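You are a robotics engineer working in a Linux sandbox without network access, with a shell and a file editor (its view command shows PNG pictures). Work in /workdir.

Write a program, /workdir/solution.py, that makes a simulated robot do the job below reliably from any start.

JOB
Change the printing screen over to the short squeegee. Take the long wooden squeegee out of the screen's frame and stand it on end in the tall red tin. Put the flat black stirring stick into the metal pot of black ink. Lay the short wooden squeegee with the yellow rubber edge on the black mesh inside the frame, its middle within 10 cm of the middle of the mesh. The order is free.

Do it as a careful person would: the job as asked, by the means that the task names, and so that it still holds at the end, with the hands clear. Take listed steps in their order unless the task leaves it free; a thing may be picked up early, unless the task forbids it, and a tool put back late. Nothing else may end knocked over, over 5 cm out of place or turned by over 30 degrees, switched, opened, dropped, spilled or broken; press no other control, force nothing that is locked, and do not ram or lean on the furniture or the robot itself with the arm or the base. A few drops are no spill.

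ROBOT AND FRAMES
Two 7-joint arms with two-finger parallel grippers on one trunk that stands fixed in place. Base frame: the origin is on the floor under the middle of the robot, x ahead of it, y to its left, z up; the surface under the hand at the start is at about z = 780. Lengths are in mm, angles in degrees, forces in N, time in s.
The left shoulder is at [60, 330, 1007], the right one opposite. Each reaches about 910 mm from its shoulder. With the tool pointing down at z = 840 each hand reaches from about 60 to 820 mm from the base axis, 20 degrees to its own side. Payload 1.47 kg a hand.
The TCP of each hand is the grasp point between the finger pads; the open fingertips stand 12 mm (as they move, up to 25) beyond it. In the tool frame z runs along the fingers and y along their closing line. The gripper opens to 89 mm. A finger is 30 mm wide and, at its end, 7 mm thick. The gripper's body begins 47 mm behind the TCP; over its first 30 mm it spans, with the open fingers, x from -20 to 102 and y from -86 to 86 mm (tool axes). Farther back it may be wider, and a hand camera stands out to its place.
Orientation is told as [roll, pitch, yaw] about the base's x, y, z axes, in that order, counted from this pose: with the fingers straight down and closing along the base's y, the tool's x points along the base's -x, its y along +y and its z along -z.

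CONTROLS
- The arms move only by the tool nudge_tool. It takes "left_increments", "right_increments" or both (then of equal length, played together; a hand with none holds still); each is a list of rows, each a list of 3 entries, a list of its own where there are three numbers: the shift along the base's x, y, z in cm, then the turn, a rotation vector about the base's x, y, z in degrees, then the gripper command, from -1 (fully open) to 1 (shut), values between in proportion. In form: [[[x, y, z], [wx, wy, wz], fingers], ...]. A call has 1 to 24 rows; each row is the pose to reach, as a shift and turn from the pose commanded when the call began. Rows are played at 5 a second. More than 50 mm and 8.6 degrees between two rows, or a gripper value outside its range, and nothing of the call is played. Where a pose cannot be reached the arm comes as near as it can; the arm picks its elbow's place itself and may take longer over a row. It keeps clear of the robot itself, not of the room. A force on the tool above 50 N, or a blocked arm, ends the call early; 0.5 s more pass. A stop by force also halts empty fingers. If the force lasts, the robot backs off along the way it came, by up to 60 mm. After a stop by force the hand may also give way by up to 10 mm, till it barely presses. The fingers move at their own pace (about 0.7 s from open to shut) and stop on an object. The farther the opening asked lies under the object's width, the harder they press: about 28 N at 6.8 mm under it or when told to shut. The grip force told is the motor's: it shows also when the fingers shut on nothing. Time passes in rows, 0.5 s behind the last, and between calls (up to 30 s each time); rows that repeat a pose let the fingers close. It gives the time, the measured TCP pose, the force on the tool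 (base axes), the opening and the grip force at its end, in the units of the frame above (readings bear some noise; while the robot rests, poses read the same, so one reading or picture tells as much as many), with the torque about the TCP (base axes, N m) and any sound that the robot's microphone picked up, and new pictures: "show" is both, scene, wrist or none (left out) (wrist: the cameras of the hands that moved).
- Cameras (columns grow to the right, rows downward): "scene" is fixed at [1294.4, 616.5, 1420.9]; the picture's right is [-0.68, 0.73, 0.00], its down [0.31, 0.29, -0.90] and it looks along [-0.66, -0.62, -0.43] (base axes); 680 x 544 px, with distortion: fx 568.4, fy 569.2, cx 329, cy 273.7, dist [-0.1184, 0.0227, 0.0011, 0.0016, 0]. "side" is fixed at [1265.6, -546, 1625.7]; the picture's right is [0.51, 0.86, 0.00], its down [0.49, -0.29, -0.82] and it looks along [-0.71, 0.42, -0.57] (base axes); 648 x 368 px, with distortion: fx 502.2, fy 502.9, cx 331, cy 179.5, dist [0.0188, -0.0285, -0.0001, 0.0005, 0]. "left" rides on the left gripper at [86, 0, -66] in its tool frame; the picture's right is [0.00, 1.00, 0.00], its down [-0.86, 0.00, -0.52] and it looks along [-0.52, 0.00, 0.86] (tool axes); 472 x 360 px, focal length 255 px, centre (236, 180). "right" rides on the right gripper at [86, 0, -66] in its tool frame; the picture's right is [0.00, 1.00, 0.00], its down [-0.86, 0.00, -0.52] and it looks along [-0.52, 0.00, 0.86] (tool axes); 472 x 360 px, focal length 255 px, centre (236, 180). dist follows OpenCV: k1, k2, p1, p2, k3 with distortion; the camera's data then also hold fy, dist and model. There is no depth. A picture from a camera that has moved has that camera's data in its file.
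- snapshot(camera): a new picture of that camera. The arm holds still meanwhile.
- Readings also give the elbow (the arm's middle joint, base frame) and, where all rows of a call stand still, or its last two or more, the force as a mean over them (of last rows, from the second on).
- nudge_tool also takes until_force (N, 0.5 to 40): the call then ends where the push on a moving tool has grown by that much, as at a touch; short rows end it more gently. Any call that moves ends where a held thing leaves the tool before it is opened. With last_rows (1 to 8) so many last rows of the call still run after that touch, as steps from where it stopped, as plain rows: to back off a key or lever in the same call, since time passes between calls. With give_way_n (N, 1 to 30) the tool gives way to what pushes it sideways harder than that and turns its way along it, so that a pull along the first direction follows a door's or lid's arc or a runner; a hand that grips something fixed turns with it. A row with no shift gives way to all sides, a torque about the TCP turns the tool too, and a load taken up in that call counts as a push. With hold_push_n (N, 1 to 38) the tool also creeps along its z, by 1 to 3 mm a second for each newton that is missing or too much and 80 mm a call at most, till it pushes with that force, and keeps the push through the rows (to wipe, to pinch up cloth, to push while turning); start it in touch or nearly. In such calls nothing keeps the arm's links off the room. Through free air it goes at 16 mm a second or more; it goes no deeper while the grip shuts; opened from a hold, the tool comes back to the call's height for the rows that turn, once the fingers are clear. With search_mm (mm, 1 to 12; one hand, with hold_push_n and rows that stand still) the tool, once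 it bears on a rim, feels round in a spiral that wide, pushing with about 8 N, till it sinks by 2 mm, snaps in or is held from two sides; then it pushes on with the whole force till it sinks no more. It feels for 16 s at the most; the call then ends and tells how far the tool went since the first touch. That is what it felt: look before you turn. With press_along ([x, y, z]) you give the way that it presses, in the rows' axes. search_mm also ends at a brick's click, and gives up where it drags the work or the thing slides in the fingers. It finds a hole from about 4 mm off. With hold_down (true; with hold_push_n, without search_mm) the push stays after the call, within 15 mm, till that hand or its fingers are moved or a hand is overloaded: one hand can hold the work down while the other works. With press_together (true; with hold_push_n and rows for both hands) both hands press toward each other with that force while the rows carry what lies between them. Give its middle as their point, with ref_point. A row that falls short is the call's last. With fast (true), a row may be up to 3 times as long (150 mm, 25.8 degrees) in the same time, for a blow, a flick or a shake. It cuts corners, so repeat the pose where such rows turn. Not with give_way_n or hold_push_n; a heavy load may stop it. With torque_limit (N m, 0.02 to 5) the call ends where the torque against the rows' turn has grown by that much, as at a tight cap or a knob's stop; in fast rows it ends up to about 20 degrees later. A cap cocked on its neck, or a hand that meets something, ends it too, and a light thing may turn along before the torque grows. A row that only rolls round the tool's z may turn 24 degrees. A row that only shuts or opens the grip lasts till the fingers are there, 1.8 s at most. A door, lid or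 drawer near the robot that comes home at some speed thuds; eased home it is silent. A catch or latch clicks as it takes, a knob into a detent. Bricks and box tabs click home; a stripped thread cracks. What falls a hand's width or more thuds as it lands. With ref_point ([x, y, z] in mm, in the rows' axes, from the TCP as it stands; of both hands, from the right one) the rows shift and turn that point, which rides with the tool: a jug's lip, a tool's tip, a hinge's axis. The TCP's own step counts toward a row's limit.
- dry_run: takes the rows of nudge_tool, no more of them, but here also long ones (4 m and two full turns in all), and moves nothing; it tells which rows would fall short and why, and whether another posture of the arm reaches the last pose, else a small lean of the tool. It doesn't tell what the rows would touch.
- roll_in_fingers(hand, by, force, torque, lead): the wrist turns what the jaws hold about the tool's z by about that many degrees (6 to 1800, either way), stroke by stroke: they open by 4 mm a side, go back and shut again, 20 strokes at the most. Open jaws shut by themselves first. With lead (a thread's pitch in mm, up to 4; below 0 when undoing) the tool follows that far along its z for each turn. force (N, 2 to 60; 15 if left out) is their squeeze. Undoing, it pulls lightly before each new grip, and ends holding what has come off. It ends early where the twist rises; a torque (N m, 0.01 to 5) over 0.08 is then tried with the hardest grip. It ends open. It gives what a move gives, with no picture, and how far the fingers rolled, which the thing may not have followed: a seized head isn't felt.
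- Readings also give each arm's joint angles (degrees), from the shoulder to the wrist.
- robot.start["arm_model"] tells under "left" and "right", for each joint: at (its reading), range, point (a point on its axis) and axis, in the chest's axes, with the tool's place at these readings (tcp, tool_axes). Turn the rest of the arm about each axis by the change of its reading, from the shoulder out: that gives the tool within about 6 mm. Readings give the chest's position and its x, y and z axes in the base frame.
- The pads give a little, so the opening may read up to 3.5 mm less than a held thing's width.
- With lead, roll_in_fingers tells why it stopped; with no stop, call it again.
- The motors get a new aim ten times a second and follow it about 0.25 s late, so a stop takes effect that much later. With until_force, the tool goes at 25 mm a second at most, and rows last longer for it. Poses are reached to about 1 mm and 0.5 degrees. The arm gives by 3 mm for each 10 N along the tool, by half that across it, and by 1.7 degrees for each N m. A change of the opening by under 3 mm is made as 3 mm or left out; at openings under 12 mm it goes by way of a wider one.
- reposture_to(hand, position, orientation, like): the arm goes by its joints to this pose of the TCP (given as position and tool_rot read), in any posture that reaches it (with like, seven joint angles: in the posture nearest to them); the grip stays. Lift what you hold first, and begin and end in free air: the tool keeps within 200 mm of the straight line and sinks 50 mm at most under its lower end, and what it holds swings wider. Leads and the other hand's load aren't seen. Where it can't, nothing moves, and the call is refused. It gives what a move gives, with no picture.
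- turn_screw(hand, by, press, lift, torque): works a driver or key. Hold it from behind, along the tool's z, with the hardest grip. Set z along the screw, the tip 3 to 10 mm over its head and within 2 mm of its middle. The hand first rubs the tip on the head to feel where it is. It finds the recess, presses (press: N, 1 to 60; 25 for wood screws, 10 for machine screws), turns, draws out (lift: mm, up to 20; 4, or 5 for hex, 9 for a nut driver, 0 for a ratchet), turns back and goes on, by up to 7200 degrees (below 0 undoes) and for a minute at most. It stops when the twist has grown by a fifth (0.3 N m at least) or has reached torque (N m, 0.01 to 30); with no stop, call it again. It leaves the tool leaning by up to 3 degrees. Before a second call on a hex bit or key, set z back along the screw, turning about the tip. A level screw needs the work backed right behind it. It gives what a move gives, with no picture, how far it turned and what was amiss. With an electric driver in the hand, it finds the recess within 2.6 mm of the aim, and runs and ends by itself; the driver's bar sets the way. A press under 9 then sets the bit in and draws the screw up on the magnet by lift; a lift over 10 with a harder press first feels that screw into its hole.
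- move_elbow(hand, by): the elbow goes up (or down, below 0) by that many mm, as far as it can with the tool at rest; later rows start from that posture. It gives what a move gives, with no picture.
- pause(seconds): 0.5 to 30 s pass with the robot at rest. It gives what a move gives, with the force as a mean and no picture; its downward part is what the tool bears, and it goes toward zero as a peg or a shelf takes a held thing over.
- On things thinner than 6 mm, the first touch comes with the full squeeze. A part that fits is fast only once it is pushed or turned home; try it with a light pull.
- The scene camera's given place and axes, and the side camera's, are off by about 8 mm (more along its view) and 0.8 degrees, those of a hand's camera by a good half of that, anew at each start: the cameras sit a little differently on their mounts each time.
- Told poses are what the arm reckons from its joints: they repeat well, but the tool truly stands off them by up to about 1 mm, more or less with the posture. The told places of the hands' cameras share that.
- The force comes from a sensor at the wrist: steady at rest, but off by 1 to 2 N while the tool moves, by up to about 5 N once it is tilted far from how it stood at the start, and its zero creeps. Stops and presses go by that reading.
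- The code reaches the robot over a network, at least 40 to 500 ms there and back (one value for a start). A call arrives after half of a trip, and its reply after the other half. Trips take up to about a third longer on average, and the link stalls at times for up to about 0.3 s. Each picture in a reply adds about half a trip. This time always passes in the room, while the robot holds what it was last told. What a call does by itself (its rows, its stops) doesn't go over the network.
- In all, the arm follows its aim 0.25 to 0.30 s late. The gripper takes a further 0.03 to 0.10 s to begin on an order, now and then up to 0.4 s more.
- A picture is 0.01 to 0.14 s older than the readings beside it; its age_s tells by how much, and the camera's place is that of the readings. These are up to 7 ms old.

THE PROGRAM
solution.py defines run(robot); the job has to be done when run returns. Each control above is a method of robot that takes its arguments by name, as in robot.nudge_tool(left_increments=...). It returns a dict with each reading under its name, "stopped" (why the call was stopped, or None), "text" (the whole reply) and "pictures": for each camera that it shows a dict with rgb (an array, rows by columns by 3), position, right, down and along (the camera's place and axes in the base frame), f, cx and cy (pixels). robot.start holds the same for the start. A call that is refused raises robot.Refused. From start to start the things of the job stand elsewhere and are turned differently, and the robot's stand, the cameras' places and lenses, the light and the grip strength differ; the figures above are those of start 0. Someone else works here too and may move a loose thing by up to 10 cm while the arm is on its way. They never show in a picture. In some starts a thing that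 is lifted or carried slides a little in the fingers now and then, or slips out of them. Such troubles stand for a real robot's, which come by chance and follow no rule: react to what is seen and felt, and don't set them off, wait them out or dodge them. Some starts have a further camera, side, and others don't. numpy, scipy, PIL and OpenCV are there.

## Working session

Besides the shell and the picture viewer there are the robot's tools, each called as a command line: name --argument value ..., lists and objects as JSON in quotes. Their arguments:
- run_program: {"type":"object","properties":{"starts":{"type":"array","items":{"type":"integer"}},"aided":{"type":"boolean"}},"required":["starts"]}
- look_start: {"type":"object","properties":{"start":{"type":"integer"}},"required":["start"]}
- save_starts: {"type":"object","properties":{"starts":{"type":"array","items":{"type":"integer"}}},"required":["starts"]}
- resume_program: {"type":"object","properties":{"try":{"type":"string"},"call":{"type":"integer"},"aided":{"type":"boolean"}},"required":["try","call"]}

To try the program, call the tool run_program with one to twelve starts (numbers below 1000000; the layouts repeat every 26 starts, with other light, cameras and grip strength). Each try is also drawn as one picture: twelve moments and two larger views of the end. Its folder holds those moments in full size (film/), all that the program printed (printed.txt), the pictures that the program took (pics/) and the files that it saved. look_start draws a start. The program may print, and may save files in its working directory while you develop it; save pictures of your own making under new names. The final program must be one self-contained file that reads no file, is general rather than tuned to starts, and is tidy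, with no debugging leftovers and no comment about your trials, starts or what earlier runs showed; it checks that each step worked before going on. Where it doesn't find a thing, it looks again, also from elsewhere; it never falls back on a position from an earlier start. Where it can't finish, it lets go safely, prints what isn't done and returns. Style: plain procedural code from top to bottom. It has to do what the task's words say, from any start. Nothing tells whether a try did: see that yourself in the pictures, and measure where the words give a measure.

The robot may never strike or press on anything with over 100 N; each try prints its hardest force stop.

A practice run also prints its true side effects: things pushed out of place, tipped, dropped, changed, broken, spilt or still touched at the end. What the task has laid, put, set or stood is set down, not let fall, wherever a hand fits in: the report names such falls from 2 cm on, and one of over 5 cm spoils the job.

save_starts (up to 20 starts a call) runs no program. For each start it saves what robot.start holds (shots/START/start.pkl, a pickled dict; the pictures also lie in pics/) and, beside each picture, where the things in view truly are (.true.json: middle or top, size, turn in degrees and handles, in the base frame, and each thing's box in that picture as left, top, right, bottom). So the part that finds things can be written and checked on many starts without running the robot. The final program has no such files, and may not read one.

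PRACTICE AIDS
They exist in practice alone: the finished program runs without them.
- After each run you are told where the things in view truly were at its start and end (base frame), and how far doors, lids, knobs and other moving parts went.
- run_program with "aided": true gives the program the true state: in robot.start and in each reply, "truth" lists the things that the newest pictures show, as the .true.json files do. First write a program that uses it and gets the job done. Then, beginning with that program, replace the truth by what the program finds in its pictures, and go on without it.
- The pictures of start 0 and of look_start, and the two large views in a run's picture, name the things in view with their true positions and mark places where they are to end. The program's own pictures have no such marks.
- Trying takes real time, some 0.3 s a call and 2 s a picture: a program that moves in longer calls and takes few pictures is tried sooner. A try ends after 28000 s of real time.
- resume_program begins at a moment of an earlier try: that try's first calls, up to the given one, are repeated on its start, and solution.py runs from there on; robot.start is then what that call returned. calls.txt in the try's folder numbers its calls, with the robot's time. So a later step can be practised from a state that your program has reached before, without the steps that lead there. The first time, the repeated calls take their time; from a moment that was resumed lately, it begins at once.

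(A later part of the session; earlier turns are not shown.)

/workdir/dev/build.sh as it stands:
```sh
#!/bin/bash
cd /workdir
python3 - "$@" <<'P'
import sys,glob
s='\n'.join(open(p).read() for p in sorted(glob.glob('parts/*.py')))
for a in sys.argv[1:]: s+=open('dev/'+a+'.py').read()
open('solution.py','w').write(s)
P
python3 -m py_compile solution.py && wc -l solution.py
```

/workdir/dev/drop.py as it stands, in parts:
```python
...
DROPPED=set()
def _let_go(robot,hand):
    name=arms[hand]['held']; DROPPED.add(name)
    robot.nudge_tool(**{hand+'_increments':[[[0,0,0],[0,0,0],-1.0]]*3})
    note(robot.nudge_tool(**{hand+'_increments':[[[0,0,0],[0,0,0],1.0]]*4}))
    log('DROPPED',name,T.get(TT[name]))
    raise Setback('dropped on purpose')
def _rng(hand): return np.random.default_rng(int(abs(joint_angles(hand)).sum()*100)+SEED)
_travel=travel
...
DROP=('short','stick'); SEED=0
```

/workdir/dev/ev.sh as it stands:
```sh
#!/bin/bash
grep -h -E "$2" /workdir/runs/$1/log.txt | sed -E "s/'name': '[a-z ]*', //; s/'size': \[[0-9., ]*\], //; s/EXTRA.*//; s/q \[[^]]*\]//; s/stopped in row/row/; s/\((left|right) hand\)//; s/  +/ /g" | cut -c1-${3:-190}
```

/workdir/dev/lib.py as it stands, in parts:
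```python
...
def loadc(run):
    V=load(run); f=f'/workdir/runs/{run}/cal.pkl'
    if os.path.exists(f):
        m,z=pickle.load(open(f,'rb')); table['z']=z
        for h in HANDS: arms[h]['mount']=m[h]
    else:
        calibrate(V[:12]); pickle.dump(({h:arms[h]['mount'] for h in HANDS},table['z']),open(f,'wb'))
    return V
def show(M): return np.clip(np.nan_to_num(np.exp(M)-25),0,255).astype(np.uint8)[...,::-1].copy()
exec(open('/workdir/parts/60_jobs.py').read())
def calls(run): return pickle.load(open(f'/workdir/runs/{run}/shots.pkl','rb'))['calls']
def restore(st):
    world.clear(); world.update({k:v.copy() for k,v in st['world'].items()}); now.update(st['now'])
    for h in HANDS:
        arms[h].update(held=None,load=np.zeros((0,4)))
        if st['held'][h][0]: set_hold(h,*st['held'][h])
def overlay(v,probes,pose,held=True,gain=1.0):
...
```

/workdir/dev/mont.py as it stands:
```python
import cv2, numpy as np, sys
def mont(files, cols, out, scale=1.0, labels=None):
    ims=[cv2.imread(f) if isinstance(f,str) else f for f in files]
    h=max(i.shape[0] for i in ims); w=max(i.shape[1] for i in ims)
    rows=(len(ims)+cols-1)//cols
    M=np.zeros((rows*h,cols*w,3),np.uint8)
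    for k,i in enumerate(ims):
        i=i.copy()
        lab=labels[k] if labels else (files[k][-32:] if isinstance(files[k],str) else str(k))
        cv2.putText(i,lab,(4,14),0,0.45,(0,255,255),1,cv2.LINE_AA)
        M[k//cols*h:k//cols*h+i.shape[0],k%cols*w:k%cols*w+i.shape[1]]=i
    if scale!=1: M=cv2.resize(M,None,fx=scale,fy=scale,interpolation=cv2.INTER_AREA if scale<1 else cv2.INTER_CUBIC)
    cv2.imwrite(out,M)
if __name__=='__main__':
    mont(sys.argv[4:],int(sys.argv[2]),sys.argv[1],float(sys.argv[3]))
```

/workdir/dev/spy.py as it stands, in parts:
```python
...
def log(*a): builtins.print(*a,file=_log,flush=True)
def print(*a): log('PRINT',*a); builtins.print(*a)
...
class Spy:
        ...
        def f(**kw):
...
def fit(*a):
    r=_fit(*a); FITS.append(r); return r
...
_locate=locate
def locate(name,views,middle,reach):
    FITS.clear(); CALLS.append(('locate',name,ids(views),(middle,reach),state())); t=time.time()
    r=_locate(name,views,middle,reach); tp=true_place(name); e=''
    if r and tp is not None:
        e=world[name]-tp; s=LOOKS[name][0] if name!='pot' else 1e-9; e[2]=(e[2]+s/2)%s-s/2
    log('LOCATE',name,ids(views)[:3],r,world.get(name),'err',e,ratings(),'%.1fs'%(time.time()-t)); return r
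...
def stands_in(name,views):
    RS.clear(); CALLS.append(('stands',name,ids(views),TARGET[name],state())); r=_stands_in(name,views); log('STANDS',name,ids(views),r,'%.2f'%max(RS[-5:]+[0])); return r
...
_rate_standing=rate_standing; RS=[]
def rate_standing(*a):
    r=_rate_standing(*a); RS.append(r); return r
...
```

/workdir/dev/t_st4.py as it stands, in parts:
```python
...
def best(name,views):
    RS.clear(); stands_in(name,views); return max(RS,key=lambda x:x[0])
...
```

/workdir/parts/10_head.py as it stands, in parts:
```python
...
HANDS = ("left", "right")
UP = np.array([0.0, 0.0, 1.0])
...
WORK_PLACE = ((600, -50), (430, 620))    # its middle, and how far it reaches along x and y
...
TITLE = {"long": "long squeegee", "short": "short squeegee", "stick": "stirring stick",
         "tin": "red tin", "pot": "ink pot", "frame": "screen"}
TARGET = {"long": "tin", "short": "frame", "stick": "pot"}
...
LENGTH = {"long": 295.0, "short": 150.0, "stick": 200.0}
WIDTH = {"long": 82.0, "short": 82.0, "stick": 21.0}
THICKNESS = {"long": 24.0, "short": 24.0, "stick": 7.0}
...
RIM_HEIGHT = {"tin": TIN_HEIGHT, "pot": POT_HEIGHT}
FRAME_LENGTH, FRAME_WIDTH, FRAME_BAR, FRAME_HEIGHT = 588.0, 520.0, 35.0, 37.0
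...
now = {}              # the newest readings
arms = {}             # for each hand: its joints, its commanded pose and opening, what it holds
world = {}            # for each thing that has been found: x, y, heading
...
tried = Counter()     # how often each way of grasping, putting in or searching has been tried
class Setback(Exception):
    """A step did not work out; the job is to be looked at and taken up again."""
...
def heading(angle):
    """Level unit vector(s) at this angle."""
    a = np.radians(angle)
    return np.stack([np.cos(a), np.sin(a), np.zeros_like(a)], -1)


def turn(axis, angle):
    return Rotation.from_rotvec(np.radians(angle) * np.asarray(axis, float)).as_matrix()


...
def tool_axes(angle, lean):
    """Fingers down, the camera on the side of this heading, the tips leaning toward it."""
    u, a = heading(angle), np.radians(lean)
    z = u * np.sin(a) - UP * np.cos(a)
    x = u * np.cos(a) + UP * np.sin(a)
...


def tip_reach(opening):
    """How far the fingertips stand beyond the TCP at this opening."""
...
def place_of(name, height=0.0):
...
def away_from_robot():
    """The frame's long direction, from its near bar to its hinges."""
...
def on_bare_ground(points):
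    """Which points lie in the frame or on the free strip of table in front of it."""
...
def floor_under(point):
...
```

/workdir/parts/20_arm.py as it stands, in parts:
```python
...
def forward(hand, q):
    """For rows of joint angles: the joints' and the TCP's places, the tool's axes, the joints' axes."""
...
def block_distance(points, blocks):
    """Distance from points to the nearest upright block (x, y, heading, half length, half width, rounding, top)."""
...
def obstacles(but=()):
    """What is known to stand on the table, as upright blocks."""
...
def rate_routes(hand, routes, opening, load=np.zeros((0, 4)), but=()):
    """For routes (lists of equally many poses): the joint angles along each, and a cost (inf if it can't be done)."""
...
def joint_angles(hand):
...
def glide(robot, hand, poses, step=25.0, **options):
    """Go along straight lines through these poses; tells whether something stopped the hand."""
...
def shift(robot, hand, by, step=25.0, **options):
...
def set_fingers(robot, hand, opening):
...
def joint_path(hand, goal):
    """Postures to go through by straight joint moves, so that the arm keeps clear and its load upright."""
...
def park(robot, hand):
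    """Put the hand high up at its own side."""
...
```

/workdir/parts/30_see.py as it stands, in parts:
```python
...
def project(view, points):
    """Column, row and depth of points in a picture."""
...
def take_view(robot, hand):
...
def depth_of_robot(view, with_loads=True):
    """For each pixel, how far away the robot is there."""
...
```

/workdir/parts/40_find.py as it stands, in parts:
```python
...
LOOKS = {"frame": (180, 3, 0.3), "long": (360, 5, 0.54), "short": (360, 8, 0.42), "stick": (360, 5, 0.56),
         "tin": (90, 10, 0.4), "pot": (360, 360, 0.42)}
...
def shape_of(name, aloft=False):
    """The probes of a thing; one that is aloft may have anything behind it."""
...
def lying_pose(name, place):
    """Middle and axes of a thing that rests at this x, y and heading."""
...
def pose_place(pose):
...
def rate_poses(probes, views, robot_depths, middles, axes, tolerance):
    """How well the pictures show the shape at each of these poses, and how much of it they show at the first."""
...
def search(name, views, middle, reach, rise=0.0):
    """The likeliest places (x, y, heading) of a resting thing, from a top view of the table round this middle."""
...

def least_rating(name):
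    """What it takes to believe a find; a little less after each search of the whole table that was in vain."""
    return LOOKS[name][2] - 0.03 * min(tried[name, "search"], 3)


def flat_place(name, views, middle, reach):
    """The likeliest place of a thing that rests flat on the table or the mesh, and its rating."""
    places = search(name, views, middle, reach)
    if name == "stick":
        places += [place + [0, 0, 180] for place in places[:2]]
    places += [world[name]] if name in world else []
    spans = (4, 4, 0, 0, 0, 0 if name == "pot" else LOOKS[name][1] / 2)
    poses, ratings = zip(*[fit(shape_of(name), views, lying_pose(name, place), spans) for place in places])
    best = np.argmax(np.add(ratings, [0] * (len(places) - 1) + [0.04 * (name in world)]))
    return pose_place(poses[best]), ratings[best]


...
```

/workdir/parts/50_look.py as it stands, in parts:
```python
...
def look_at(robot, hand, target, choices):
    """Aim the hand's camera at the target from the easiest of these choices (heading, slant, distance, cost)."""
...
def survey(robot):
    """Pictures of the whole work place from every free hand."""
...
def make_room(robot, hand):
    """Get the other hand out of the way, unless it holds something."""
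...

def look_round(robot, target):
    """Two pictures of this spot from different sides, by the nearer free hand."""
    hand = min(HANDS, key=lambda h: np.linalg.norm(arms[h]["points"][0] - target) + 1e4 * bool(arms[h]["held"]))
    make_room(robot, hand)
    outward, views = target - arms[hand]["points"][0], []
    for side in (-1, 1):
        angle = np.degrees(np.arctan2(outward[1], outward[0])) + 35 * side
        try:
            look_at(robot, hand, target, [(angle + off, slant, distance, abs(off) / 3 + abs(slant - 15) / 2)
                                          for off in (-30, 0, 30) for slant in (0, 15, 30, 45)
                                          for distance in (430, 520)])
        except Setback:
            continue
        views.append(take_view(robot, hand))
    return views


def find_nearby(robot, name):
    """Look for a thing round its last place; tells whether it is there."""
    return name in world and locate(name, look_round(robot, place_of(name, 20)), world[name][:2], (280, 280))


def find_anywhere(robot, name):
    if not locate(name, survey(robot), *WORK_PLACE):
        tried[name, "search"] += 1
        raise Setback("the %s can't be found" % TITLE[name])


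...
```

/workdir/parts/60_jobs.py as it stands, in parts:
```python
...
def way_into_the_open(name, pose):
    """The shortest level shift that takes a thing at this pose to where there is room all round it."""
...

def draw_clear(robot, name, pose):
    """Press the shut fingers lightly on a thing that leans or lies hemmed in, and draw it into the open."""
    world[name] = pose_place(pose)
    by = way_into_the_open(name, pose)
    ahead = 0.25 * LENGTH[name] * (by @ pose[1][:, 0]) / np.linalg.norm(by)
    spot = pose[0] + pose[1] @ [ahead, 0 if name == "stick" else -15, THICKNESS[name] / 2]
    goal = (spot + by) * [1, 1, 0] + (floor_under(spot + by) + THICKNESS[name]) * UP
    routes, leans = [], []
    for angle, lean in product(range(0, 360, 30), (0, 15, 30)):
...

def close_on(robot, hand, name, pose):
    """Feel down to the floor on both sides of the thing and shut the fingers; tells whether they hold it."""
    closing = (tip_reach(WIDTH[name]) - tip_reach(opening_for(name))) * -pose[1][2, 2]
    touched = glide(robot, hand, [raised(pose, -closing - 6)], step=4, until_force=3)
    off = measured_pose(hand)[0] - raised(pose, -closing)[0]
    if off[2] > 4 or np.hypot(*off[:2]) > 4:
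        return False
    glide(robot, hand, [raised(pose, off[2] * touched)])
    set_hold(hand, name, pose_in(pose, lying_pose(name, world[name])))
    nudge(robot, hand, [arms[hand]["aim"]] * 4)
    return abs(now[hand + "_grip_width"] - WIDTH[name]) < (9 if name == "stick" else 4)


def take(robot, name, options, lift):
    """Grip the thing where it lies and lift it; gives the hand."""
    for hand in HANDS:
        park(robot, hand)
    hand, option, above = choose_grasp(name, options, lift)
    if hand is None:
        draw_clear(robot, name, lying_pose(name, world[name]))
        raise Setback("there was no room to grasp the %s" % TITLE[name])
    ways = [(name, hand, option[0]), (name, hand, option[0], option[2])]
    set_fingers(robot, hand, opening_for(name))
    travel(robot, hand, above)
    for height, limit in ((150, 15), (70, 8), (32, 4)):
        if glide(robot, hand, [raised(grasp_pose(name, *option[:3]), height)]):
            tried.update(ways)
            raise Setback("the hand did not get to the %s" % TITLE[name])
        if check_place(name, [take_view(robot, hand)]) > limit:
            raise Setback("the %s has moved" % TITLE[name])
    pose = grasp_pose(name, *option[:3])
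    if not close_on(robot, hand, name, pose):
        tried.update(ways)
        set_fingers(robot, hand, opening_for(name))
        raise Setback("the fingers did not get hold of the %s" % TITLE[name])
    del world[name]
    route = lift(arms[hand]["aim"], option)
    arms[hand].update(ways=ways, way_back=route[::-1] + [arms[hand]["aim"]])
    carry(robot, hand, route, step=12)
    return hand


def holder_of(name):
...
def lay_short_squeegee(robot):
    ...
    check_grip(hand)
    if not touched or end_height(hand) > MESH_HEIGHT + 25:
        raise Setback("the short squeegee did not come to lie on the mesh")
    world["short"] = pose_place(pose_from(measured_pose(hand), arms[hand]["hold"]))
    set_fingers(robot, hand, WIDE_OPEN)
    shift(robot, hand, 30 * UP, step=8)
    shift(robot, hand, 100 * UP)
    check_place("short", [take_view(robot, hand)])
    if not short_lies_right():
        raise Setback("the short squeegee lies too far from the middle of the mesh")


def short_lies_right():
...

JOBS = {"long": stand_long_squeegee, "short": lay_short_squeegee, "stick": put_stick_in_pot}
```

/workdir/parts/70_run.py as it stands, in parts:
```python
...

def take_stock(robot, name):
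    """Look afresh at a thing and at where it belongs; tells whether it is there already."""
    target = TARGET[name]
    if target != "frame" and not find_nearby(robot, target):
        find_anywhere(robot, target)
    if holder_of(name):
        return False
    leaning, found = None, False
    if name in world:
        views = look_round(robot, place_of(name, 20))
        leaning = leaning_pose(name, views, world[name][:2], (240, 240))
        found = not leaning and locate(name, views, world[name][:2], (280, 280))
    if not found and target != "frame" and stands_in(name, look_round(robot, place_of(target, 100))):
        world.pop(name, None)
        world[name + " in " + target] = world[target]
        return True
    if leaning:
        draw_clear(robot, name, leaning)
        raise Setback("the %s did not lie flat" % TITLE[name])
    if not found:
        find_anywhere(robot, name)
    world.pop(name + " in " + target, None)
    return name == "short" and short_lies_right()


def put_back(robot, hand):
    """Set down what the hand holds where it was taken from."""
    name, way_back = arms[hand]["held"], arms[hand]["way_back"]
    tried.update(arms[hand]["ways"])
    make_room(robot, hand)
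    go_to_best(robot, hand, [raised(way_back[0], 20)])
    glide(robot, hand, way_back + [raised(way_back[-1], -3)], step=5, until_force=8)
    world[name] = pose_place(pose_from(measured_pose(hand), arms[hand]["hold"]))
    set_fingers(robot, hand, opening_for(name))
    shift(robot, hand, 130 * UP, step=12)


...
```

View /workdir/runs/018_start42/film.png

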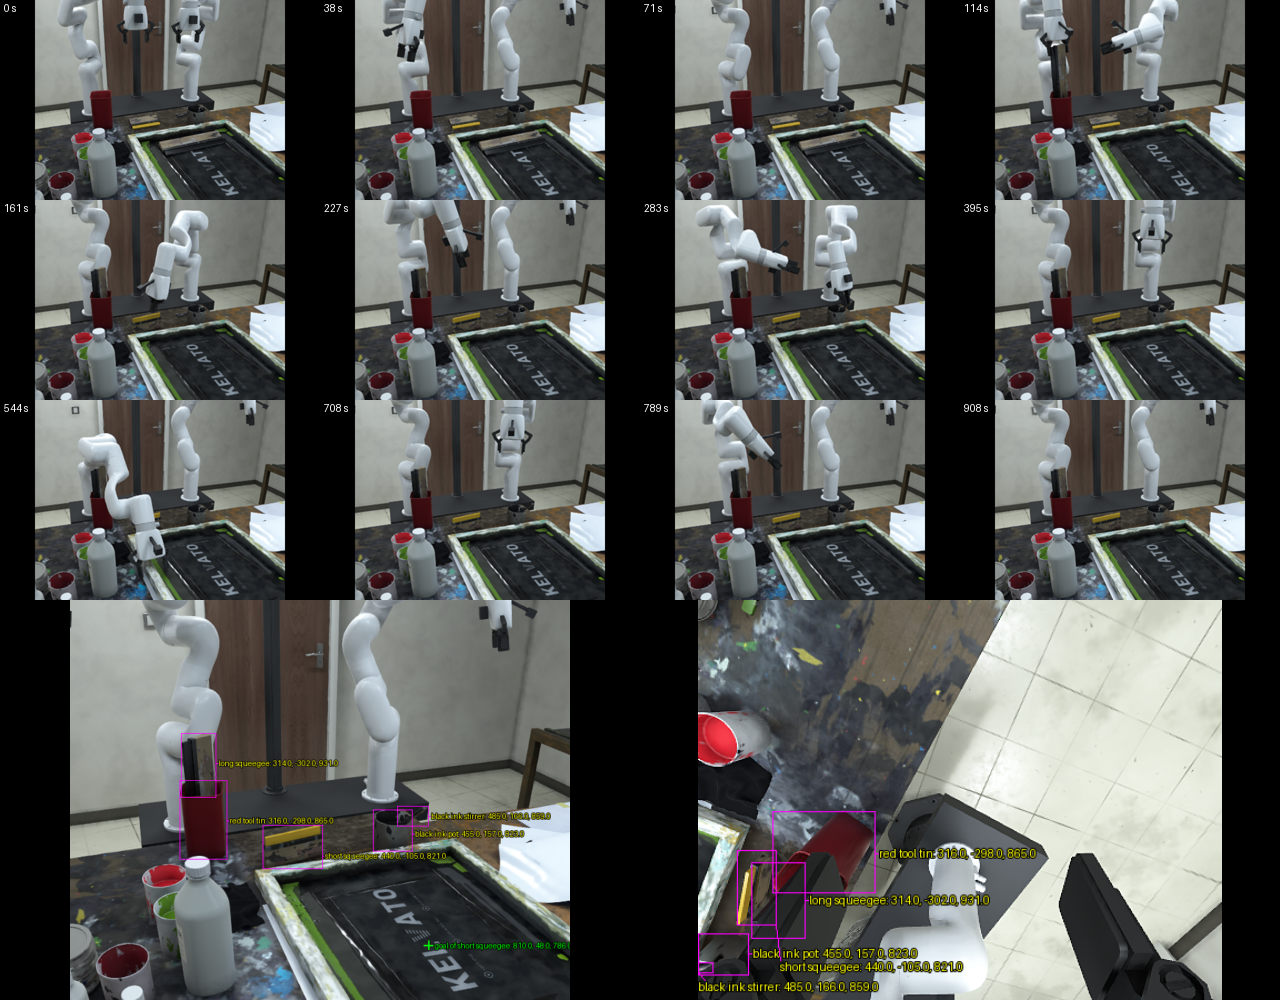

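```bash
cd /workdir && python3 - <<'P'
p='parts/40_find.py'; s=open(p).read()
old=s[s.index('def least_rating('):s.index('def flat_place(')]
s=s.replace(old,'')
old=s[s.index('def locate('):s.index('def rate_standing(')]
new='''def locate(name, views, middle, reach, leeway=0.0):
    """Look for a resting thing in these pictures and note its place; tells whether it is there."""
    place, rating = flat_place(name, views, middle, reach)
    if name in RIM_HEIGHT and name in world and np.hypot(*(place - world[name])[:2]) < 5:
        leeway = 0.1    # a vessel that shows just where it stood needs less proof
    if rating < LOOKS[name][2] - leeway:
        return False
    if name in world:
        symmetry = LOOKS[name][0]
        place[2] -= symmetry * np.round((place[2] - world[name][2]) / symmetry)
    world[name] = place
    return True


def leaning_guesses(name, views, middle, reach):
    """Poses in which a thing may lean on another, or lie on it."""
    tilts = list(product((0,) if name == "stick" else (-22, 0, 22), (-20, -10, 0, 10, 20), (0,)))
    guesses = []
    for place in search(name, views, middle, reach, 5) + search(name, views, middle, reach, 30):
        centre, axes = lying_pose(name, place)
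        for roll, pitch, rise in tilts + [(0, 0, FRAME_HEIGHT)]:
            rise += abs(np.sin(np.radians([roll, pitch]))) @ [WIDTH[name], LENGTH[name]] / 2
            guesses.append((centre + rise * UP, axes @ turn([0, 1, 0], pitch) @ turn([1, 0, 0], roll)))
    return guesses


def on_edge_guesses(name, views, middle, reach):
    """Poses in which a squeegee may stand on the back of its handle."""
    probes, robot_depths = shape_of(name)[::3], [depth_of_robot(view) for view in views]
    spots = [middle] + [middle + [x, y] for x, y in product(*(range(-r, r + 1, 7) for r in reach))]
    middles, found = np.array([[*spot, floor_under(spot) + WIDTH[name] / 2] for spot in spots]), []
    for angle in range(0, 360, 8):
        axes = turn(UP, angle) @ turn([1, 0, 0], 90)
        ratings, _ = rate_poses(probes, views, robot_depths, middles, axes[None], 6)
        found.append((ratings.max(), (middles[ratings.argmax()], axes)))
    return [pose for _, pose in sorted(found, key=lambda candidate: -candidate[0])[:6]]


def askew_pose(name, views, middle, reach):
    """The pose of a thing that does not lie flat; None unless that suits the pictures best."""
    guesses = leaning_guesses(name, views, middle, reach)
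    if name != "stick":
        guesses += on_edge_guesses(name, views, middle, reach)
    pose, rating = max((fit(shape_of(name), views, guess, (8, 6, 4, 6, 3, 4), guess[0]) for guess in guesses),
                       key=lambda found: found[1])
    lifted = pose[0][2] > lying_pose(name, pose[0] * [1, 1, 0])[0][2] + 5
    rival = max(LOOKS[name][2], flat_place(name, views, middle, reach)[1])
    return pose if lifted and rating > rival + 0.035 else None


def check_place(name, views, slack=0.0):
    """Find a thing again near its noted place; gives how far its ends are from where they were.

    Pictures that may not show its ends tell little of a lengthwise shift: one under the slack is passed over.
    """
    before, lengthwise = world[name], heading(world[name][2])
    if not locate(name, views, before[:2], (120, 120)):
        raise Setback("the %s is not where it was" % TITLE[name])
    along = (world[name] - before) @ lengthwise
    if abs(along) < slack:
        world[name] -= along * lengthwise
    change = world[name] - before
    return np.hypot(*change[:2]) + np.radians(abs(change[2])) * LENGTH.get(name, 100 * (name == "tin")) / 2


'''
s=s.replace(old,new); open(p,'w').write(s)
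p='parts/50_look.py'; s=open(p).read()
s=s.replace('''    if not locate(name, survey(robot), *WORK_PLACE):''','''    """Search the whole table; after each search that was in vain, a fainter find is followed up."""
    if not locate(name, survey(robot), *WORK_PLACE, leeway=0.03 * min(tried[name, "search"], 3)):''')
open(p,'w').write(s)
p='parts/60_jobs.py'; s=open(p).read()
s=s.replace('for height, limit in ((150, 15), (70, 8), (32, 4)):','for height, slack, limit in ((150, 0, 15), (70, 0, 8), (32, 25, 4)):')
s=s.replace('check_place(name, [take_view(robot, hand)]) > limit','check_place(name, [take_view(robot, hand)], slack) > limit')
open(p,'w').write(s)
s=open('dev/spy.py').read()
s=s.replace('def locate(name,views,middle,reach):','def locate(name,views,middle,reach,leeway=0.0):').replace('_locate(name,views,middle,reach)','_locate(name,views,middle,reach,leeway)').replace('leaning_pose','askew_pose')
open('dev/spy.py','w').write(s)
P
sed -i 's/leaning_pose/askew_pose/g' parts/70_run.py dev/t_*.py
cat > dev/t_edge.py <<'P'
exec(open('/workdir/dev/lib.py').read())
for r in sorted(os.path.basename(p) for g in sys.argv[2].split(',') for p in glob.glob('/workdir/runs/'+g)):
    V=loadc(r); seen=0; msg=''
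    for kind,who,idx,arg,st in calls(r):
        if kind!='askew' or who!=sys.argv[1] or not idx: continue
        restore(st); vs=[V[i] for i in idx]; t=st['T'][who]; seen+=1
        if seen>3: break
        t0=time.time(); G=on_edge_guesses(who,vs,np.array(arg[0]),(240,240)); dt=time.time()-t0
        p,rt=max((fit(shape_of(who),vs,g,(8,6,4,6,3,4),g[0]) for g in G),key=lambda f:f[1])
        msg+=' |%d t%d %.2f e%.0f roll%.0f'%(idx[0],t['tilt'],rt,np.linalg.norm(p[0]-t['centre']),np.degrees(np.arcsin(p[1][2,1])))
    if msg: print(r[1:],msg,'%.1fs'%dt)
P
python3 dev/t_edge.py short '01[4-8]_*'
```

```text
14_start24  |22 t76 0.38 e26 roll75 1.7s
14_start25  |21 t66 0.47 e24 roll81 1.4s
14_start26  |21 t84 0.30 e270 roll87 1.4s
14_start27  |22 t72 0.39 e22 roll73 1.4s
14_start28  |21 t84 0.17 e250 roll85 1.4s
14_start29  |17 t84 0.22 e31 roll86 1.3s
14_start30  |22 t84 0.28 e15 roll70 1.1s
14_start31  |22 t84 0.37 e18 roll60 1.0s
14_start32  |21 t117 0.29 e30 roll82 1.2s
14_start33  |21 t78 0.34 e14 roll65 1.2s
15_start24  |26 t84 0.23 e144 roll87 |42 t114 0.27 e31 roll85 |44 t84 0.29 e38 roll86 1.1s
15_start30  |27 t180 0.43 e2 roll82 |51 t180 0.43 e2 roll83 |65 t180 0.43 e3 roll83 1.2s
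15_start31  |24 t84 0.23 e149 roll87 |52 t84 0.28 e86 roll70 |54 t84 0.23 e129 roll64 1.2s
15_start32  |44 t84 0.26 e16 roll79 |82 t84 0.26 e48 roll80 |88 t83 0.31 e15 roll65 1.6s
17_start32  |26 t84 0.24 e143 roll74 |40 t84 0.24 e159 roll76 |46 t84 0.23 e246 roll85 1.4s
18_start40  |26 t84 0.23 e146 roll88 1.2s
18_start42  |27 t180 0.17 e113 roll74 |50 t180 0.17 e97 roll84 |64 t180 0.19 e86 roll83 1.3s
18_start43  |33 t84 0.26 e45 roll78 1.2s
```

```bash
cd /workdir && cat > dev/t_x.py <<'P'
exec(open('/workdir/dev/lib.py').read())
ims=[]
for r,i0 in (('018_start42',27),('015_start30',27)):
    V=loadc(r)
    for kind,who,idx,arg,st in calls(r):
        if kind!='askew' or idx[0]!=i0: continue
        restore(st); vs=[V[i] for i in idx]; t=st['T'][who]; c=np.array(t['centre'],float); print(t,arg)
        best=max((fit(shape_of(who),vs,(c,turn(UP,t['yaw']+f)@turn([1,0,0],90)),(1,1,1,1,1,1),c) for f in (0,180)),key=lambda f:f[1]); print(best[1])
        for v in vs:
            im=overlay(v,shape_of(who),best[0],False,1.2); px,_=project(v,c); k=np.clip(px.astype(int),[70,70],[472-70,360-70])
            ims.append(cv2.resize(im[k[1]-70:k[1]+70,k[0]-70:k[0]+70],None,fx=2.5,fy=2.5))
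cv2.imwrite('/workdir/dev/o.png',np.hstack(ims))
P
python3 dev/t_x.py
```

```text
{'name': 'short squeegee', 'centre': [440.0, -105.0, 821.0], 'size': [150.0, 24.0, 82.0], 'yaw': -83.0, 'tilt': 180, 'foot_top_z': [780.0, 862.0]} (array([512.9, -97.3]), (240, 240))
0.32993040396876666
{'name': 'short squeegee', 'centre': [444.0, -107.0, 821.0], 'size': [150.0, 24.0, 82.0], 'yaw': -89.0, 'tilt': 180, 'foot_top_z': [780.0, 862.0]} (array([ 473.7, -105. ]), (240, 240))
0.43497536527065844
```

View /workdir/dev/o.png

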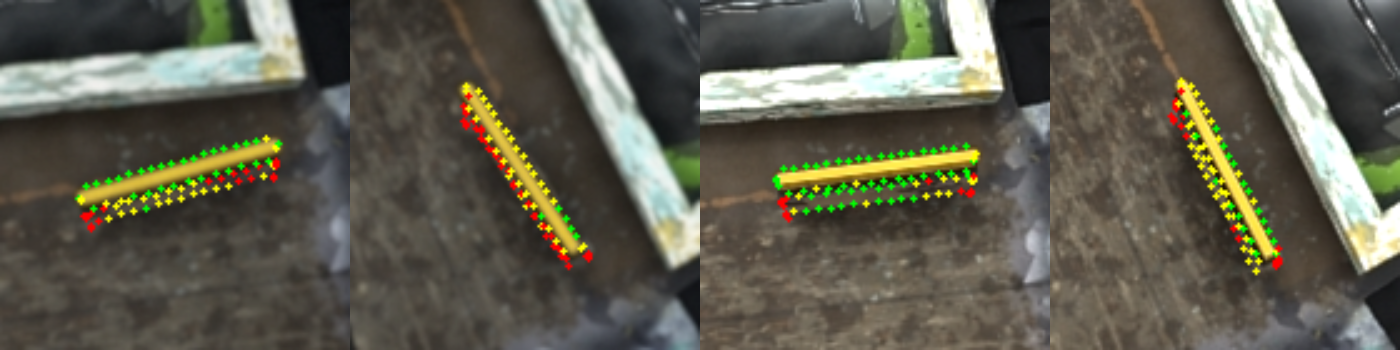

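```bash
cd /workdir && python3 - <<'P'
p='parts/50_look.py'; s=open(p).read()
old=s[s.index('def look_round('):s.index('def find_nearby(')]
new='''def look_round(robot, target, slant=15):
    """Two pictures of this spot from different sides and at about this slant, by the nearer free hand."""
    hand = min(HANDS, key=lambda h: np.linalg.norm(arms[h]["points"][0] - target) + 1e4 * bool(arms[h]["held"]))
    make_room(robot, hand)
    outward, views = target - arms[hand]["points"][0], []
    for side in (-1, 1):
        angle = np.degrees(np.arctan2(outward[1], outward[0])) + 35 * side
        try:
            look_at(robot, hand, target, [(angle + off, s, distance, abs(off) / 3 + abs(s - slant))
                                          for off in (-30, 0, 30) for s in (0, 15, 30, 45) for distance in (430, 520)])
        except Setback:
            continue
        views.append(take_view(robot, hand))
    return views


'''
s=s.replace(old,new); open(p,'w').write(s)

p='parts/60_jobs.py'; s=open(p).read()
old=s[s.index('def draw_clear('):s.index('def close_on(')]
new='''def bring_fingertips(robot, name, start, goal):
    """Bring a hand's shut fingertips down to the start, such that they can go on to the goal; gives the hand."""
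    routes, leans = [], []
    for angle, lean in product(range(0, 360, 30), (0, 15, 30)):
        axes = tool_axes(angle, lean)
        tips = axes @ [-15 * (lean > 0), 0, tip_reach(0)]
        routes.append([(point - tips, axes) for point in (start + 110 * UP, start, goal, goal + 120 * UP)])
        leans.append(lean)
    for hand in HANDS:
        park(robot, hand)
    paths, costs = zip(*[rate_routes(hand, routes, 0, but=[name]) for hand in HANDS])
    costs = np.array(costs) + np.array(leans) / 3
    if not np.isfinite(costs.min()):
        raise Setback("no hand can get at the %s" % TITLE[name])
    side, k = np.unravel_index(costs.argmin(), costs.shape)
    set_fingers(robot, HANDS[side], 0)
    travel(robot, HANDS[side], paths[side][k, 0])
    if glide(robot, HANDS[side], routes[k][1:2], step=5, until_force=5):
        raise Setback("the fingers met something over the %s" % TITLE[name])
    return HANDS[side]


def draw_clear(robot, name, pose):
    """Press the shut fingers lightly on a thing that leans or lies hemmed in, and draw it into the open."""
    world[name] = pose_place(pose)
    by = way_into_the_open(name, pose)
    ahead = 0.25 * LENGTH[name] * (by @ pose[1][:, 0]) / np.linalg.norm(by)
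    spot = pose[0] + pose[1] @ [ahead, 0 if name == "stick" else -15, THICKNESS[name] / 2]
    goal = (spot + by) * [1, 1, 0] + (floor_under(spot + by) + THICKNESS[name]) * UP
    hand = bring_fingertips(robot, name, spot + 20 * UP, goal)
    if not shift(robot, hand, -60 * UP, step=4, until_force=4):
        raise Setback("the fingers did not come to bear on the %s" % TITLE[name])
    pieces = int(np.linalg.norm(by) / 40) + 1
    for _ in range(pieces):
        shift(robot, hand, by / pieces, step=3, hold_push_n=6)
        if np.linalg.norm(now[hand + "_wrist_force"][:2]) > 15:
            break
    world[name][:2] += by[:2]
    shift(robot, hand, 130 * UP, step=15)


def tip_over(robot, name, pose):
    """Nudge the blade of a squeegee that stands on its back, so that it comes to lie on the side with more room."""
    world[name] = pose_place(pose)
    blade, rooms = pose[0] + 24 * pose[1][:, 1], {}
    for side in (-90, 90):
        fallen = np.array([place_of(name, 3) + u * LENGTH[name] * pose[1][:, 0] + v * heading(world[name][2] + side)
                           for u in np.linspace(-0.5, 0.5, 7) for v in (20, 60, 100)])
        rooms[side] = block_distance(fallen, obstacles(but=[name])).min() - 100 * (~on_bare_ground(fallen)).any()
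    way = heading(world[name][2] + max(rooms, key=rooms.get))
    hand = bring_fingertips(robot, name, blade - 40 * way, blade + 35 * way)
    shift(robot, hand, 75 * way, step=4, until_force=8)
    world[name][:2] += 50 * way[:2]
    shift(robot, hand, 120 * UP, step=15)


'''
s=s.replace(old,new)
old=s[s.index('    if not short_lies_right():'):s.index('JOBS = {')]
new='''    if np.hypot(*(world["short"] - world["frame"])[:2]) > 88:
        raise Setback("the short squeegee lies too far from the middle of the mesh")


'''
s=s.replace(old,new)
open(p,'w').write(s)

p='parts/70_run.py'; s=open(p).read()
old=s[s.index('def take_stock('):s.index('def put_back(')]
new='''def take_stock(robot, name):
    """Look afresh at a thing and at where it belongs; tells whether it stands in its vessel already."""
    target = TARGET[name]
    if target != "frame" and not find_nearby(robot, target):
        find_anywhere(robot, target)
    if holder_of(name):
        return False
    askew, found, views = None, False, []
    for slant in (15, 45):
        if name in world and not (askew or found):
            views += look_round(robot, place_of(name, 20), slant)
            askew = askew_pose(name, views, world[name][:2], (240, 240))
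            found = not askew and locate(name, views, world[name][:2], (280, 280))
    if not found and target != "frame" and stands_in(name, look_round(robot, place_of(target, 100))):
        world.pop(name, None)
        world[name + " in " + target] = world[target]
        return True
    if askew:
        (tip_over if askew[1][2, 1] > 0.85 else draw_clear)(robot, name, askew)
        raise Setback("the %s did not lie flat" % TITLE[name])
    if not found:
        find_anywhere(robot, name)
    world.pop(name + " in " + target, None)
    return False


'''
s=s.replace(old,new); open(p,'w').write(s)
P
cat >> dev/drop.py <<'P'
P
cat > dev/only.py <<'P'

# dev: only some of the jobs
for _n in list(JOBS):
    if _n not in DROP and _n!='long': del JOBS[_n]
P
cat > dev/edge.py <<'P'

# dev: drop the short squeegee where it is likely to hit the bar's outer edge
def travel(robot,hand,goal):
    name=arms[hand]['held']
    if name=='short' and name not in DROPPED:
        start=joint_angles(hand); corner=joint_path(hand,goal)[0]
        q=start+np.linspace(0,1,120)[:,None]*(corner-start); P,R,_=forward(hand,q); C=P[:,7]+R@arms[hand]['hold'][0]
        u=away_from_robot(); d=(C-place_of('frame'))@u+FRAME_LENGTH/2; want=_rng(hand).uniform(*SPAN); log('WANT',want)
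        _travel(robot,hand,q[np.argmin(abs(d-want))]); _let_go(robot,hand)
    _travel(robot,hand,goal)
SPAN=(-45,75); DROP=('short',); del JOBS['stick']
P
dev/build.sh spy drop edge
```

```text
1518 solution.py
```

run_program --starts '[30,42,46]' --aided true

```text
start 30: the program ran to its end; ended at 241 s after 138 calls; force stops 0; side effects: none; picture: runs/019_start30/film.png
truly, at the start (base frame, mm): long squeegee middle [634.0, 48.0, 796.0], turned -90.0 degrees; red tool tin middle [335.0, -418.0, 865.0], turned -140.0 degrees; black ink stirrer middle [380.0, 135.0, 783.0], turned -9.0 degrees; black ink pot middle [430.0, 289.0, 823.0], turned -105.0 degrees; short squeegee middle [374.0, -95.0, 790.0], turned -90.0 degrees; screen mesh top [810.0, 48.0, 786.0], turned -90.0 degrees
truly, at the end (base frame, mm): long squeegee middle [335.0, -415.0, 931.0], turned -122.0 degrees; red tool tin middle [335.0, -418.0, 865.0], turned -140.0 degrees; black ink stirrer middle [380.0, 135.0, 783.0], turned -9.0 degrees; black ink pot middle [430.0, 289.0, 823.0], turned -105.0 degrees; short squeegee middle [812.0, 52.0, 796.0], turned -30.0 degrees; screen mesh top [810.0, 48.0, 786.0], turned -90.0 degrees
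truly, parts that move: printing screen turns from 0 (shut) to 100 (open) degrees: -0 at the start, -0 to -0 on the way, -0 at the end; middle wing screw turns from 0 (shut) to 180 (open) degrees: 0 at the start, 0 to 0 on the way, 0 at the end; left wing screw turns from 0 (shut) to 180 (open) degrees: 0 at the start, 0 to 0 on the way, 0 at the end; right wing screw turns from 0 (shut) to 180 (open) degrees: 0 at the start, 0 to 0 on the way, 0 at the end
Setback: dropped on purpose.
The short squeegee is no longer in the hand.
All three things are in their places.

start 42: the program ran to its end; ended at 1623 s after 884 calls; force stops 0; side effects: none; picture: runs/019_start42/film.png
truly, at the start (base frame, mm): long squeegee middle [634.0, 48.0, 796.0], turned -90.0 degrees; red tool tin middle [316.0, -298.0, 865.0], turned 79.0 degrees; black ink stirrer middle [340.0, 198.0, 783.0], turned -83.0 degrees; black ink pot middle [455.0, 157.0, 823.0], turned -45.0 degrees; short squeegee middle [374.0, -95.0, 790.0], turned -90.0 degrees; screen mesh top [810.0, 48.0, 786.0], turned -90.0 degrees
truly, at the end (base frame, mm): long squeegee middle [316.0, -300.0, 931.0], turned 93.0 degrees; red tool tin middle [316.0, -298.0, 865.0], turned 79.0 degrees; black ink stirrer middle [340.0, 198.0, 783.0], turned -83.0 degrees; black ink pot middle [455.0, 157.0, 823.0], turned -45.0 degrees; short squeegee middle [811.0, 45.0, 796.0], turned -45.0 degrees; screen mesh top [810.0, 48.0, 786.0], turned -90.0 degrees
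truly, parts that move: printing screen turns from 0 (shut) to 100 (open) degrees: -0 at the start, -0 to -0 on the way, -0 at the end; middle wing screw turns from 0 (shut) to 180 (open) degrees: 0 at the start, 0 to 0 on the way, 0 at the end; right wing screw turns from 0 (shut) to 180 (open) degrees: 0 at the start, 0 to 0 on the way, 0 at the end; left wing screw turns from 0 (shut) to 180 (open) degrees: 0 at the start, 0 to 0 on the way, 0 at the end
Setback: the long squeegee has slipped out of the hand.
The long squeegee is no longer in the hand.
Setback: the long squeegee has slipped out of the hand.
The long squeegee is no longer in the hand.
Setback: dropped on purpose.
The short squeegee is no longer in the hand.
Setback: there is no way to draw the short squeegee into the open.
Setback: there is no way to draw the long squeegee into the open.
Setback: the long squeegee can't be found.
Setback: the short squeegee did not lie flat.
Setback: the fingers did not get hold of the short squeegee.
Setback: the hand with the long squeegee was stopped.
The long squeegee is no longer in the hand.
Setback: the hand can't reach into the red tin.
Setback: there was no room to grasp the short squeegee.
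Setback: the long squeegee has moved.
Setback: the long squeegee did not lie flat.
Setback: there is no way to draw the long squeegee into the open.
Setback: the long squeegee can't be found.
Setback: the long squeegee has moved.
Setback: the long squeegee did not lie flat.
All three things are in their places.

start 46: the program ran to its end; ended at 929 s after 457 calls; force stops 0; side effects: short squeegee was dropped, not set down; short squeegee was let fall 11 cm into its place; picture: runs/019_start46/film.png
truly, at the start (base frame, mm): long squeegee middle [634.0, -2.0, 796.0], turned -90.0 degrees; red tool tin middle [413.0, -519.0, 865.0], turned -66.0 degrees; black ink stirrer middle [353.0, 89.0, 783.0], turned 80.0 degrees; black ink pot middle [475.0, 173.0, 823.0], turned -117.0 degrees; short squeegee middle [374.0, -145.0, 790.0], turned -90.0 degrees; screen mesh top [810.0, -2.0, 786.0], turned -90.0 degrees
truly, at the end (base frame, mm): long squeegee middle [412.0, -521.0, 932.0], turned -110.0 degrees; red tool tin middle [413.0, -519.0, 865.0], turned -66.0 degrees; black ink stirrer middle [353.0, 89.0, 783.0], turned 80.0 degrees; black ink pot middle [475.0, 173.0, 823.0], turned -117.0 degrees; short squeegee middle [600.0, -144.0, 796.0], turned -88.0 degrees; screen mesh top [810.0, -2.0, 786.0], turned -90.0 degrees
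truly, parts that move: printing screen turns from 0 (shut) to 100 (open) degrees: -0 at the start, -0 to -0 on the way, -0 at the end
Setback: the hand with the short squeegee was stopped.
The short squeegee is no longer in the hand.
Setback: the short squeegee has slipped out of the hand.
The short squeegee is no longer in the hand.
Setback: dropped on purpose.
The short squeegee is no longer in the hand.
Setback: the fingers did not get hold of the short squeegee.
Setback: the fingers did not get hold of the short squeegee.
Setback: the fingers did not get hold of the short squeegee.
Setback: the fingers did not get hold of the short squeegee.
Setback: the fingers did not get hold of the short squeegee.
Setback: the fingers did not get hold of the short squeegee.
Setback: the fingers did not get hold of the short squeegee.
Setback: the fingers did not get hold of the short squeegee.
Setback: the fingers did not get hold of the short squeegee.
Setback: the fingers did not get hold of the short squeegee.
Setback: the fingers did not get hold of the short squeegee.
Not done: the short squeegee is not known to be in the screen.
```

```bash
cd /workdir && awk '/^DROPPED/{c=1} c' runs/019_start46/log.txt | grep -v "repos\|snap" | head -36 | sed -E "s/EXTRA.*//; s/q \[[^]]*\]//; s/'size': \[[0-9., ]*\], //; s/  +/ /g; s/stopped in //; s/\((left|right) hand\)//" | cut -c1-170
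```

```text
DROPPED short {'name': 'short squeegee', 'centre': [600.0, -144.0, 796.0], 'yaw': -88.0, 'tilt': 84, 'foot_top_z': [780.0, 813.0]}
PRINT Setback: dropped on purpose.
156 314.0 nudge l [ 529.5 -140.9 931.3] [ 1.3 29.3 103.1] Fz -0.1 w 0.0 
PRINT The short squeegee is no longer in the hand.
157 316.3 nudge l [ 529.4 -141. 931.3] [ 1.3 29.3 103.1] Fz 0.0 w 88.8 
LEANING short [37, 38] None None best 0.54 flat 0.53 true [600.0, -144.0, 796.0] 84
LOCATE short [37, 38] True [ 600.3 -143.8 -87.9] err [0.3 0.2 0.1] 0.53 0.34 0.33 0.35 0.21 0.4s
GRASP short right [ 1. 0. 30. 0.]
171 355.1 nudge r [ 220.5 -620.1 1260.1] [ 0. 10.2 119.9] Fz 0.3 w 88.3 
174 362.4 nudge r [ 600.2 -151.5 956.4] [ -0.1 29.8 -88.2] Fz 0.6 w 88.3 
LOCATE short [39] True [ 600.1 -142.5 -87.8] err [0.1 1.5 0.2] 0.83 0.47 0.55 0.55 0.83 0.2s
176 364.9 nudge r [ 600.5 -149.6 876.7] [ -0.2 29.9 -88.2] Fz 0.4 w 88.3 
LOCATE short [40] True [ 600. -142.4 -87.7] err [-0. 1.6 0.3] 0.84 0.50 0.66 0.48 0.84 0.2s
178 366.9 nudge r [ 600.5 -149.7 838.6] [ -0.2 29.9 -87.7] Fz 0.1 w 88.3 
LOCATE short [41] True [ 599.9 -142.5 -87.8] err [-0.1 1.5 0.2] 0.82 0.49 0.68 0.50 0.82 0.1s
180 369.7 nudge r [ 600.6 -149.5 822.3] [ -0.3 29.8 -87.8] Fz 1.1 w 88.8 STOP row 7 : touch 
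181 371.4 nudge r [ 600.5 -149.5 822.5] [ -0.2 29.8 -87.7] Fz 0.8 w 88.3 
PRINT Setback: the fingers did not get hold of the short squeegee.
182 374.1 nudge r [ 600.6 -149.8 920.4] [ -0.1 29.8 -87.7] Fz 0.3 w 88.3 
LEANING short [42, 43] None None best 0.55 flat 0.54 true [600.0, -144.0, 796.0] 84
LOCATE short [42, 43] True [ 600.5 -143.8 -87.8] err [0.5 0.2 0.2] 0.54 0.39 0.33 0.33 0.54 0.3s
GRASP short left [ 0. 20. 30. 6.7]
193 402.2 nudge l [ 220.1 619.8 1260.1] [ -0.1 9.8 -120. ] Fz 0.3 w 88.8 
197 408.5 nudge l [ 600.7 -156.6 956.4] [-0.2 30. 92.3] Fz -0.2 w 88.8 
LOCATE short [44] True [ 599.8 -145.2 -87.6] err [-0.2 -1.2 0.4] 0.79 0.50 0.56 0.44 0.79 0.1s
199 410.9 nudge l [ 600.3 -158.3 877.5] [-0.1 30.1 92.3] Fz 0.0 w 88.8 
LOCATE short [45] True [ 599.9 -145.1 -87.7] err [-0.1 -1.1 0.3] 0.73 0.48 0.61 0.38 0.73 0.2s
201 412.9 nudge l [ 600.4 -157.3 838.2] [-0.1 30. 92.3] Fz 0.5 w 88.8 
LOCATE short [46] True [ 599.7 -144.8 -87.7] err [-0.3 -0.8 0.3] 0.70 0.45 0.27 0.34 0.70 0.2s
203 415.8 nudge l [ 600.2 -157.5 823.1] [ 0. 30. 92.4] Fz 0.6 w 88.8 STOP row 6 : touch 
204 417.5 nudge l [ 600.2 -157.6 823.2] [-0.1 30. 92.3] Fz 0.1 w 88.8 
PRINT Setback: the fingers did not get hold of the short squeegee.
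205 420.2 nudge l [ 600. -157.5 920.4] [-0.2 29.9 92.3] Fz -0.3 w 88.8 
LEANING short [47, 48] None None best 0.56 flat 0.55 true [600.0, -144.0, 796.0] 84
LOCATE short [47, 48] True [ 600.3 -143.8 -87.8] err [0.3 0.2 0.2] 0.55 0.39 0.34 0.31 0.55 0.4s
GRASP short right [ 0. 20. 30. 6.7]
```

```bash
cd /workdir && dev/ev.sh 019_start42 "^(PRINT Set|DROPPED|LEANING|DRAG|GRASP|HOLD long)" 150
```

```text
GRASP long right [ 1. -102.4 36. 2. ]
PRINT Setback: the long squeegee has slipped out of the hand.
LEANING long [17, 18] None None best 0.75 flat 0.75 true [636.0, 48.0, 796.0] 84
GRASP long right [ 1. -102.4 36. 2. ]
PRINT Setback: the long squeegee has slipped out of the hand.
GRASP short left [ 0. 0. 15. 5.]
DROPPED short {'centre': [614.0, -71.0, 821.0], 'yaw': -58.0, 'tilt': 79, 'foot_top_z': [797.0, 845.0]}
PRINT Setback: dropped on purpose.
LEANING short [26, 27] [612.5 -69.2 821.1] [ 0.1 -6.9] best 0.53 flat 0.46 true [614.0, -71.0, 821.0] 79
PRINT Setback: there is no way to draw the short squeegee into the open.
LEANING long [30, 31] [ 656.8 -173.7 819.4] [-7.4 15.9] best 0.63 flat 0.56 true [638.0, 47.0, 796.0] 84
PRINT Setback: there is no way to draw the long squeegee into the open.
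LEANING long [36, 37] None None best 0.49 flat 0.47 true [638.0, 47.0, 796.0] 84
LEANING long [36, 37, 38, 39] None None best 0.43 flat 0.40 true [638.0, 47.0, 796.0] 84
PRINT Setback: the long squeegee can't be found.
LEANING short [54, 55] [612.6 -69.6 820.7] [-1.8 -8.3] best 0.51 flat 0.40 true [614.0, -71.0, 821.0] 79
DRAG short [57.9 68.9 0. ]
PRINT Setback: the short squeegee did not lie flat.
LEANING short [56, 57] None None best 0.49 flat 0.47 true [670.0, -10.0, 810.0] 73
GRASP short left [ 0. 0. 30. 0.]
PRINT Setback: the fingers did not get hold of the short squeegee.
LEANING long [63, 64] None None best 0.55 flat 0.46 true [639.0, 48.0, 796.0] 84
LEANING long [63, 64, 65, 66] None None best 0.52 flat 0.49 true [639.0, 48.0, 796.0] 84
GRASP long left [ 0. -103.4 42. 0. ]
PRINT Setback: the hand with the long squeegee was stopped.
LEANING long [86, 87] None None best 0.73 flat 0.73 true [636.0, 48.0, 796.0] 84
GRASP long left [ 0. -102.4 36. 2. ]
HOLD long [91] [-35.8 -0.7 116.4] end [-76.7 -2.3 258.1] bend -16.1 err [ 0.2 -0. -0.3] 0.63 0.74 0.80 0.76 0.51 0.51 0.48 0.62 0.55
PRINT Setback: the hand can't reach into the red tin.
LEANING short [92, 93] None None best 0.48 flat 0.46 true [736.0, -68.0, 796.0] 84
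GRASP short None None
DRAG short [73.9 13. 0. ]
PRINT Setback: there was no room to grasp the short squeegee.
LEANING short [94, 95] None None best 0.50 flat 0.48 true [806.0, -56.0, 796.0] 84
GRASP short left [ 0. 0. 40. 3.3]
LEANING long [104, 105] None None best 0.62 flat 0.61 true [645.0, 143.0, 813.0] 84
GRASP long right [ 1. -103.4 42. 0. ]
PRINT Setback: the long squeegee has moved.
LEANING long [111, 112] [643.7 139.6 817.8] [-10.4 -2.5] best 0.60 flat 0.57 true [645.0, 143.0, 813.0] 84
DRAG long [-10.4 -59.1 0. ]
PRINT Setback: the long squeegee did not lie flat.
LEANING long [117, 118] [ 657.2 -172.6 820.4] [-6.8 15. ] best 0.62 flat 0.58 true [646.0, 137.0, 812.0] 84
PRINT Setback: there is no way to draw the long squeegee into the open.
LEANING long [123, 124] None None best 0.49 flat 0.47 true [646.0, 137.0, 812.0] 84
LEANING long [123, 124, 125, 126] None None best 0.42 flat 0.39 true [646.0, 137.0, 812.0] 84
PRINT Setback: the long squeegee can't be found.
GRASP long right [ 1. -103.4 42. 0. ]
PRINT Setback: the long squeegee has moved.
LEANING long [161, 162] [645. 134.2 819.1] [-10.5 -2.8] best 0.62 flat 0.57 true [646.0, 137.0, 812.0] 84
DRAG long [-15.4 -42.3 0. ]
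PRINT Setback: the long squeegee did not lie flat.
LEANING long [167, 168] None None best 0.74 flat 0.74 true [642.0, 109.0, 796.0] 84
GRASP long right [ 1. -103.4 42. 0. ]
HOLD long [172] [-32.1 0.5 121.4] end [-65.1 0.6 265.1] bend -12.9 err [1.6 0.3 1.5] 0.52 0.50 0.60 0.69 0.69 0.57 0.57 0.48 0.47
HOLD long [173, 174] [-36.3 0.2 119.7] end [-75.3 0.2 261.9] bend -15.3 err [-0.2 0.1 0.8] 0.81 0.80 0.80
HOLD long [175, 176] [-35.7 0. 118.7] end [-74.2 -0.3 261.1] bend -15.1 err [ 1. -0.4 0.1] 0.80 0.80 0.79
```

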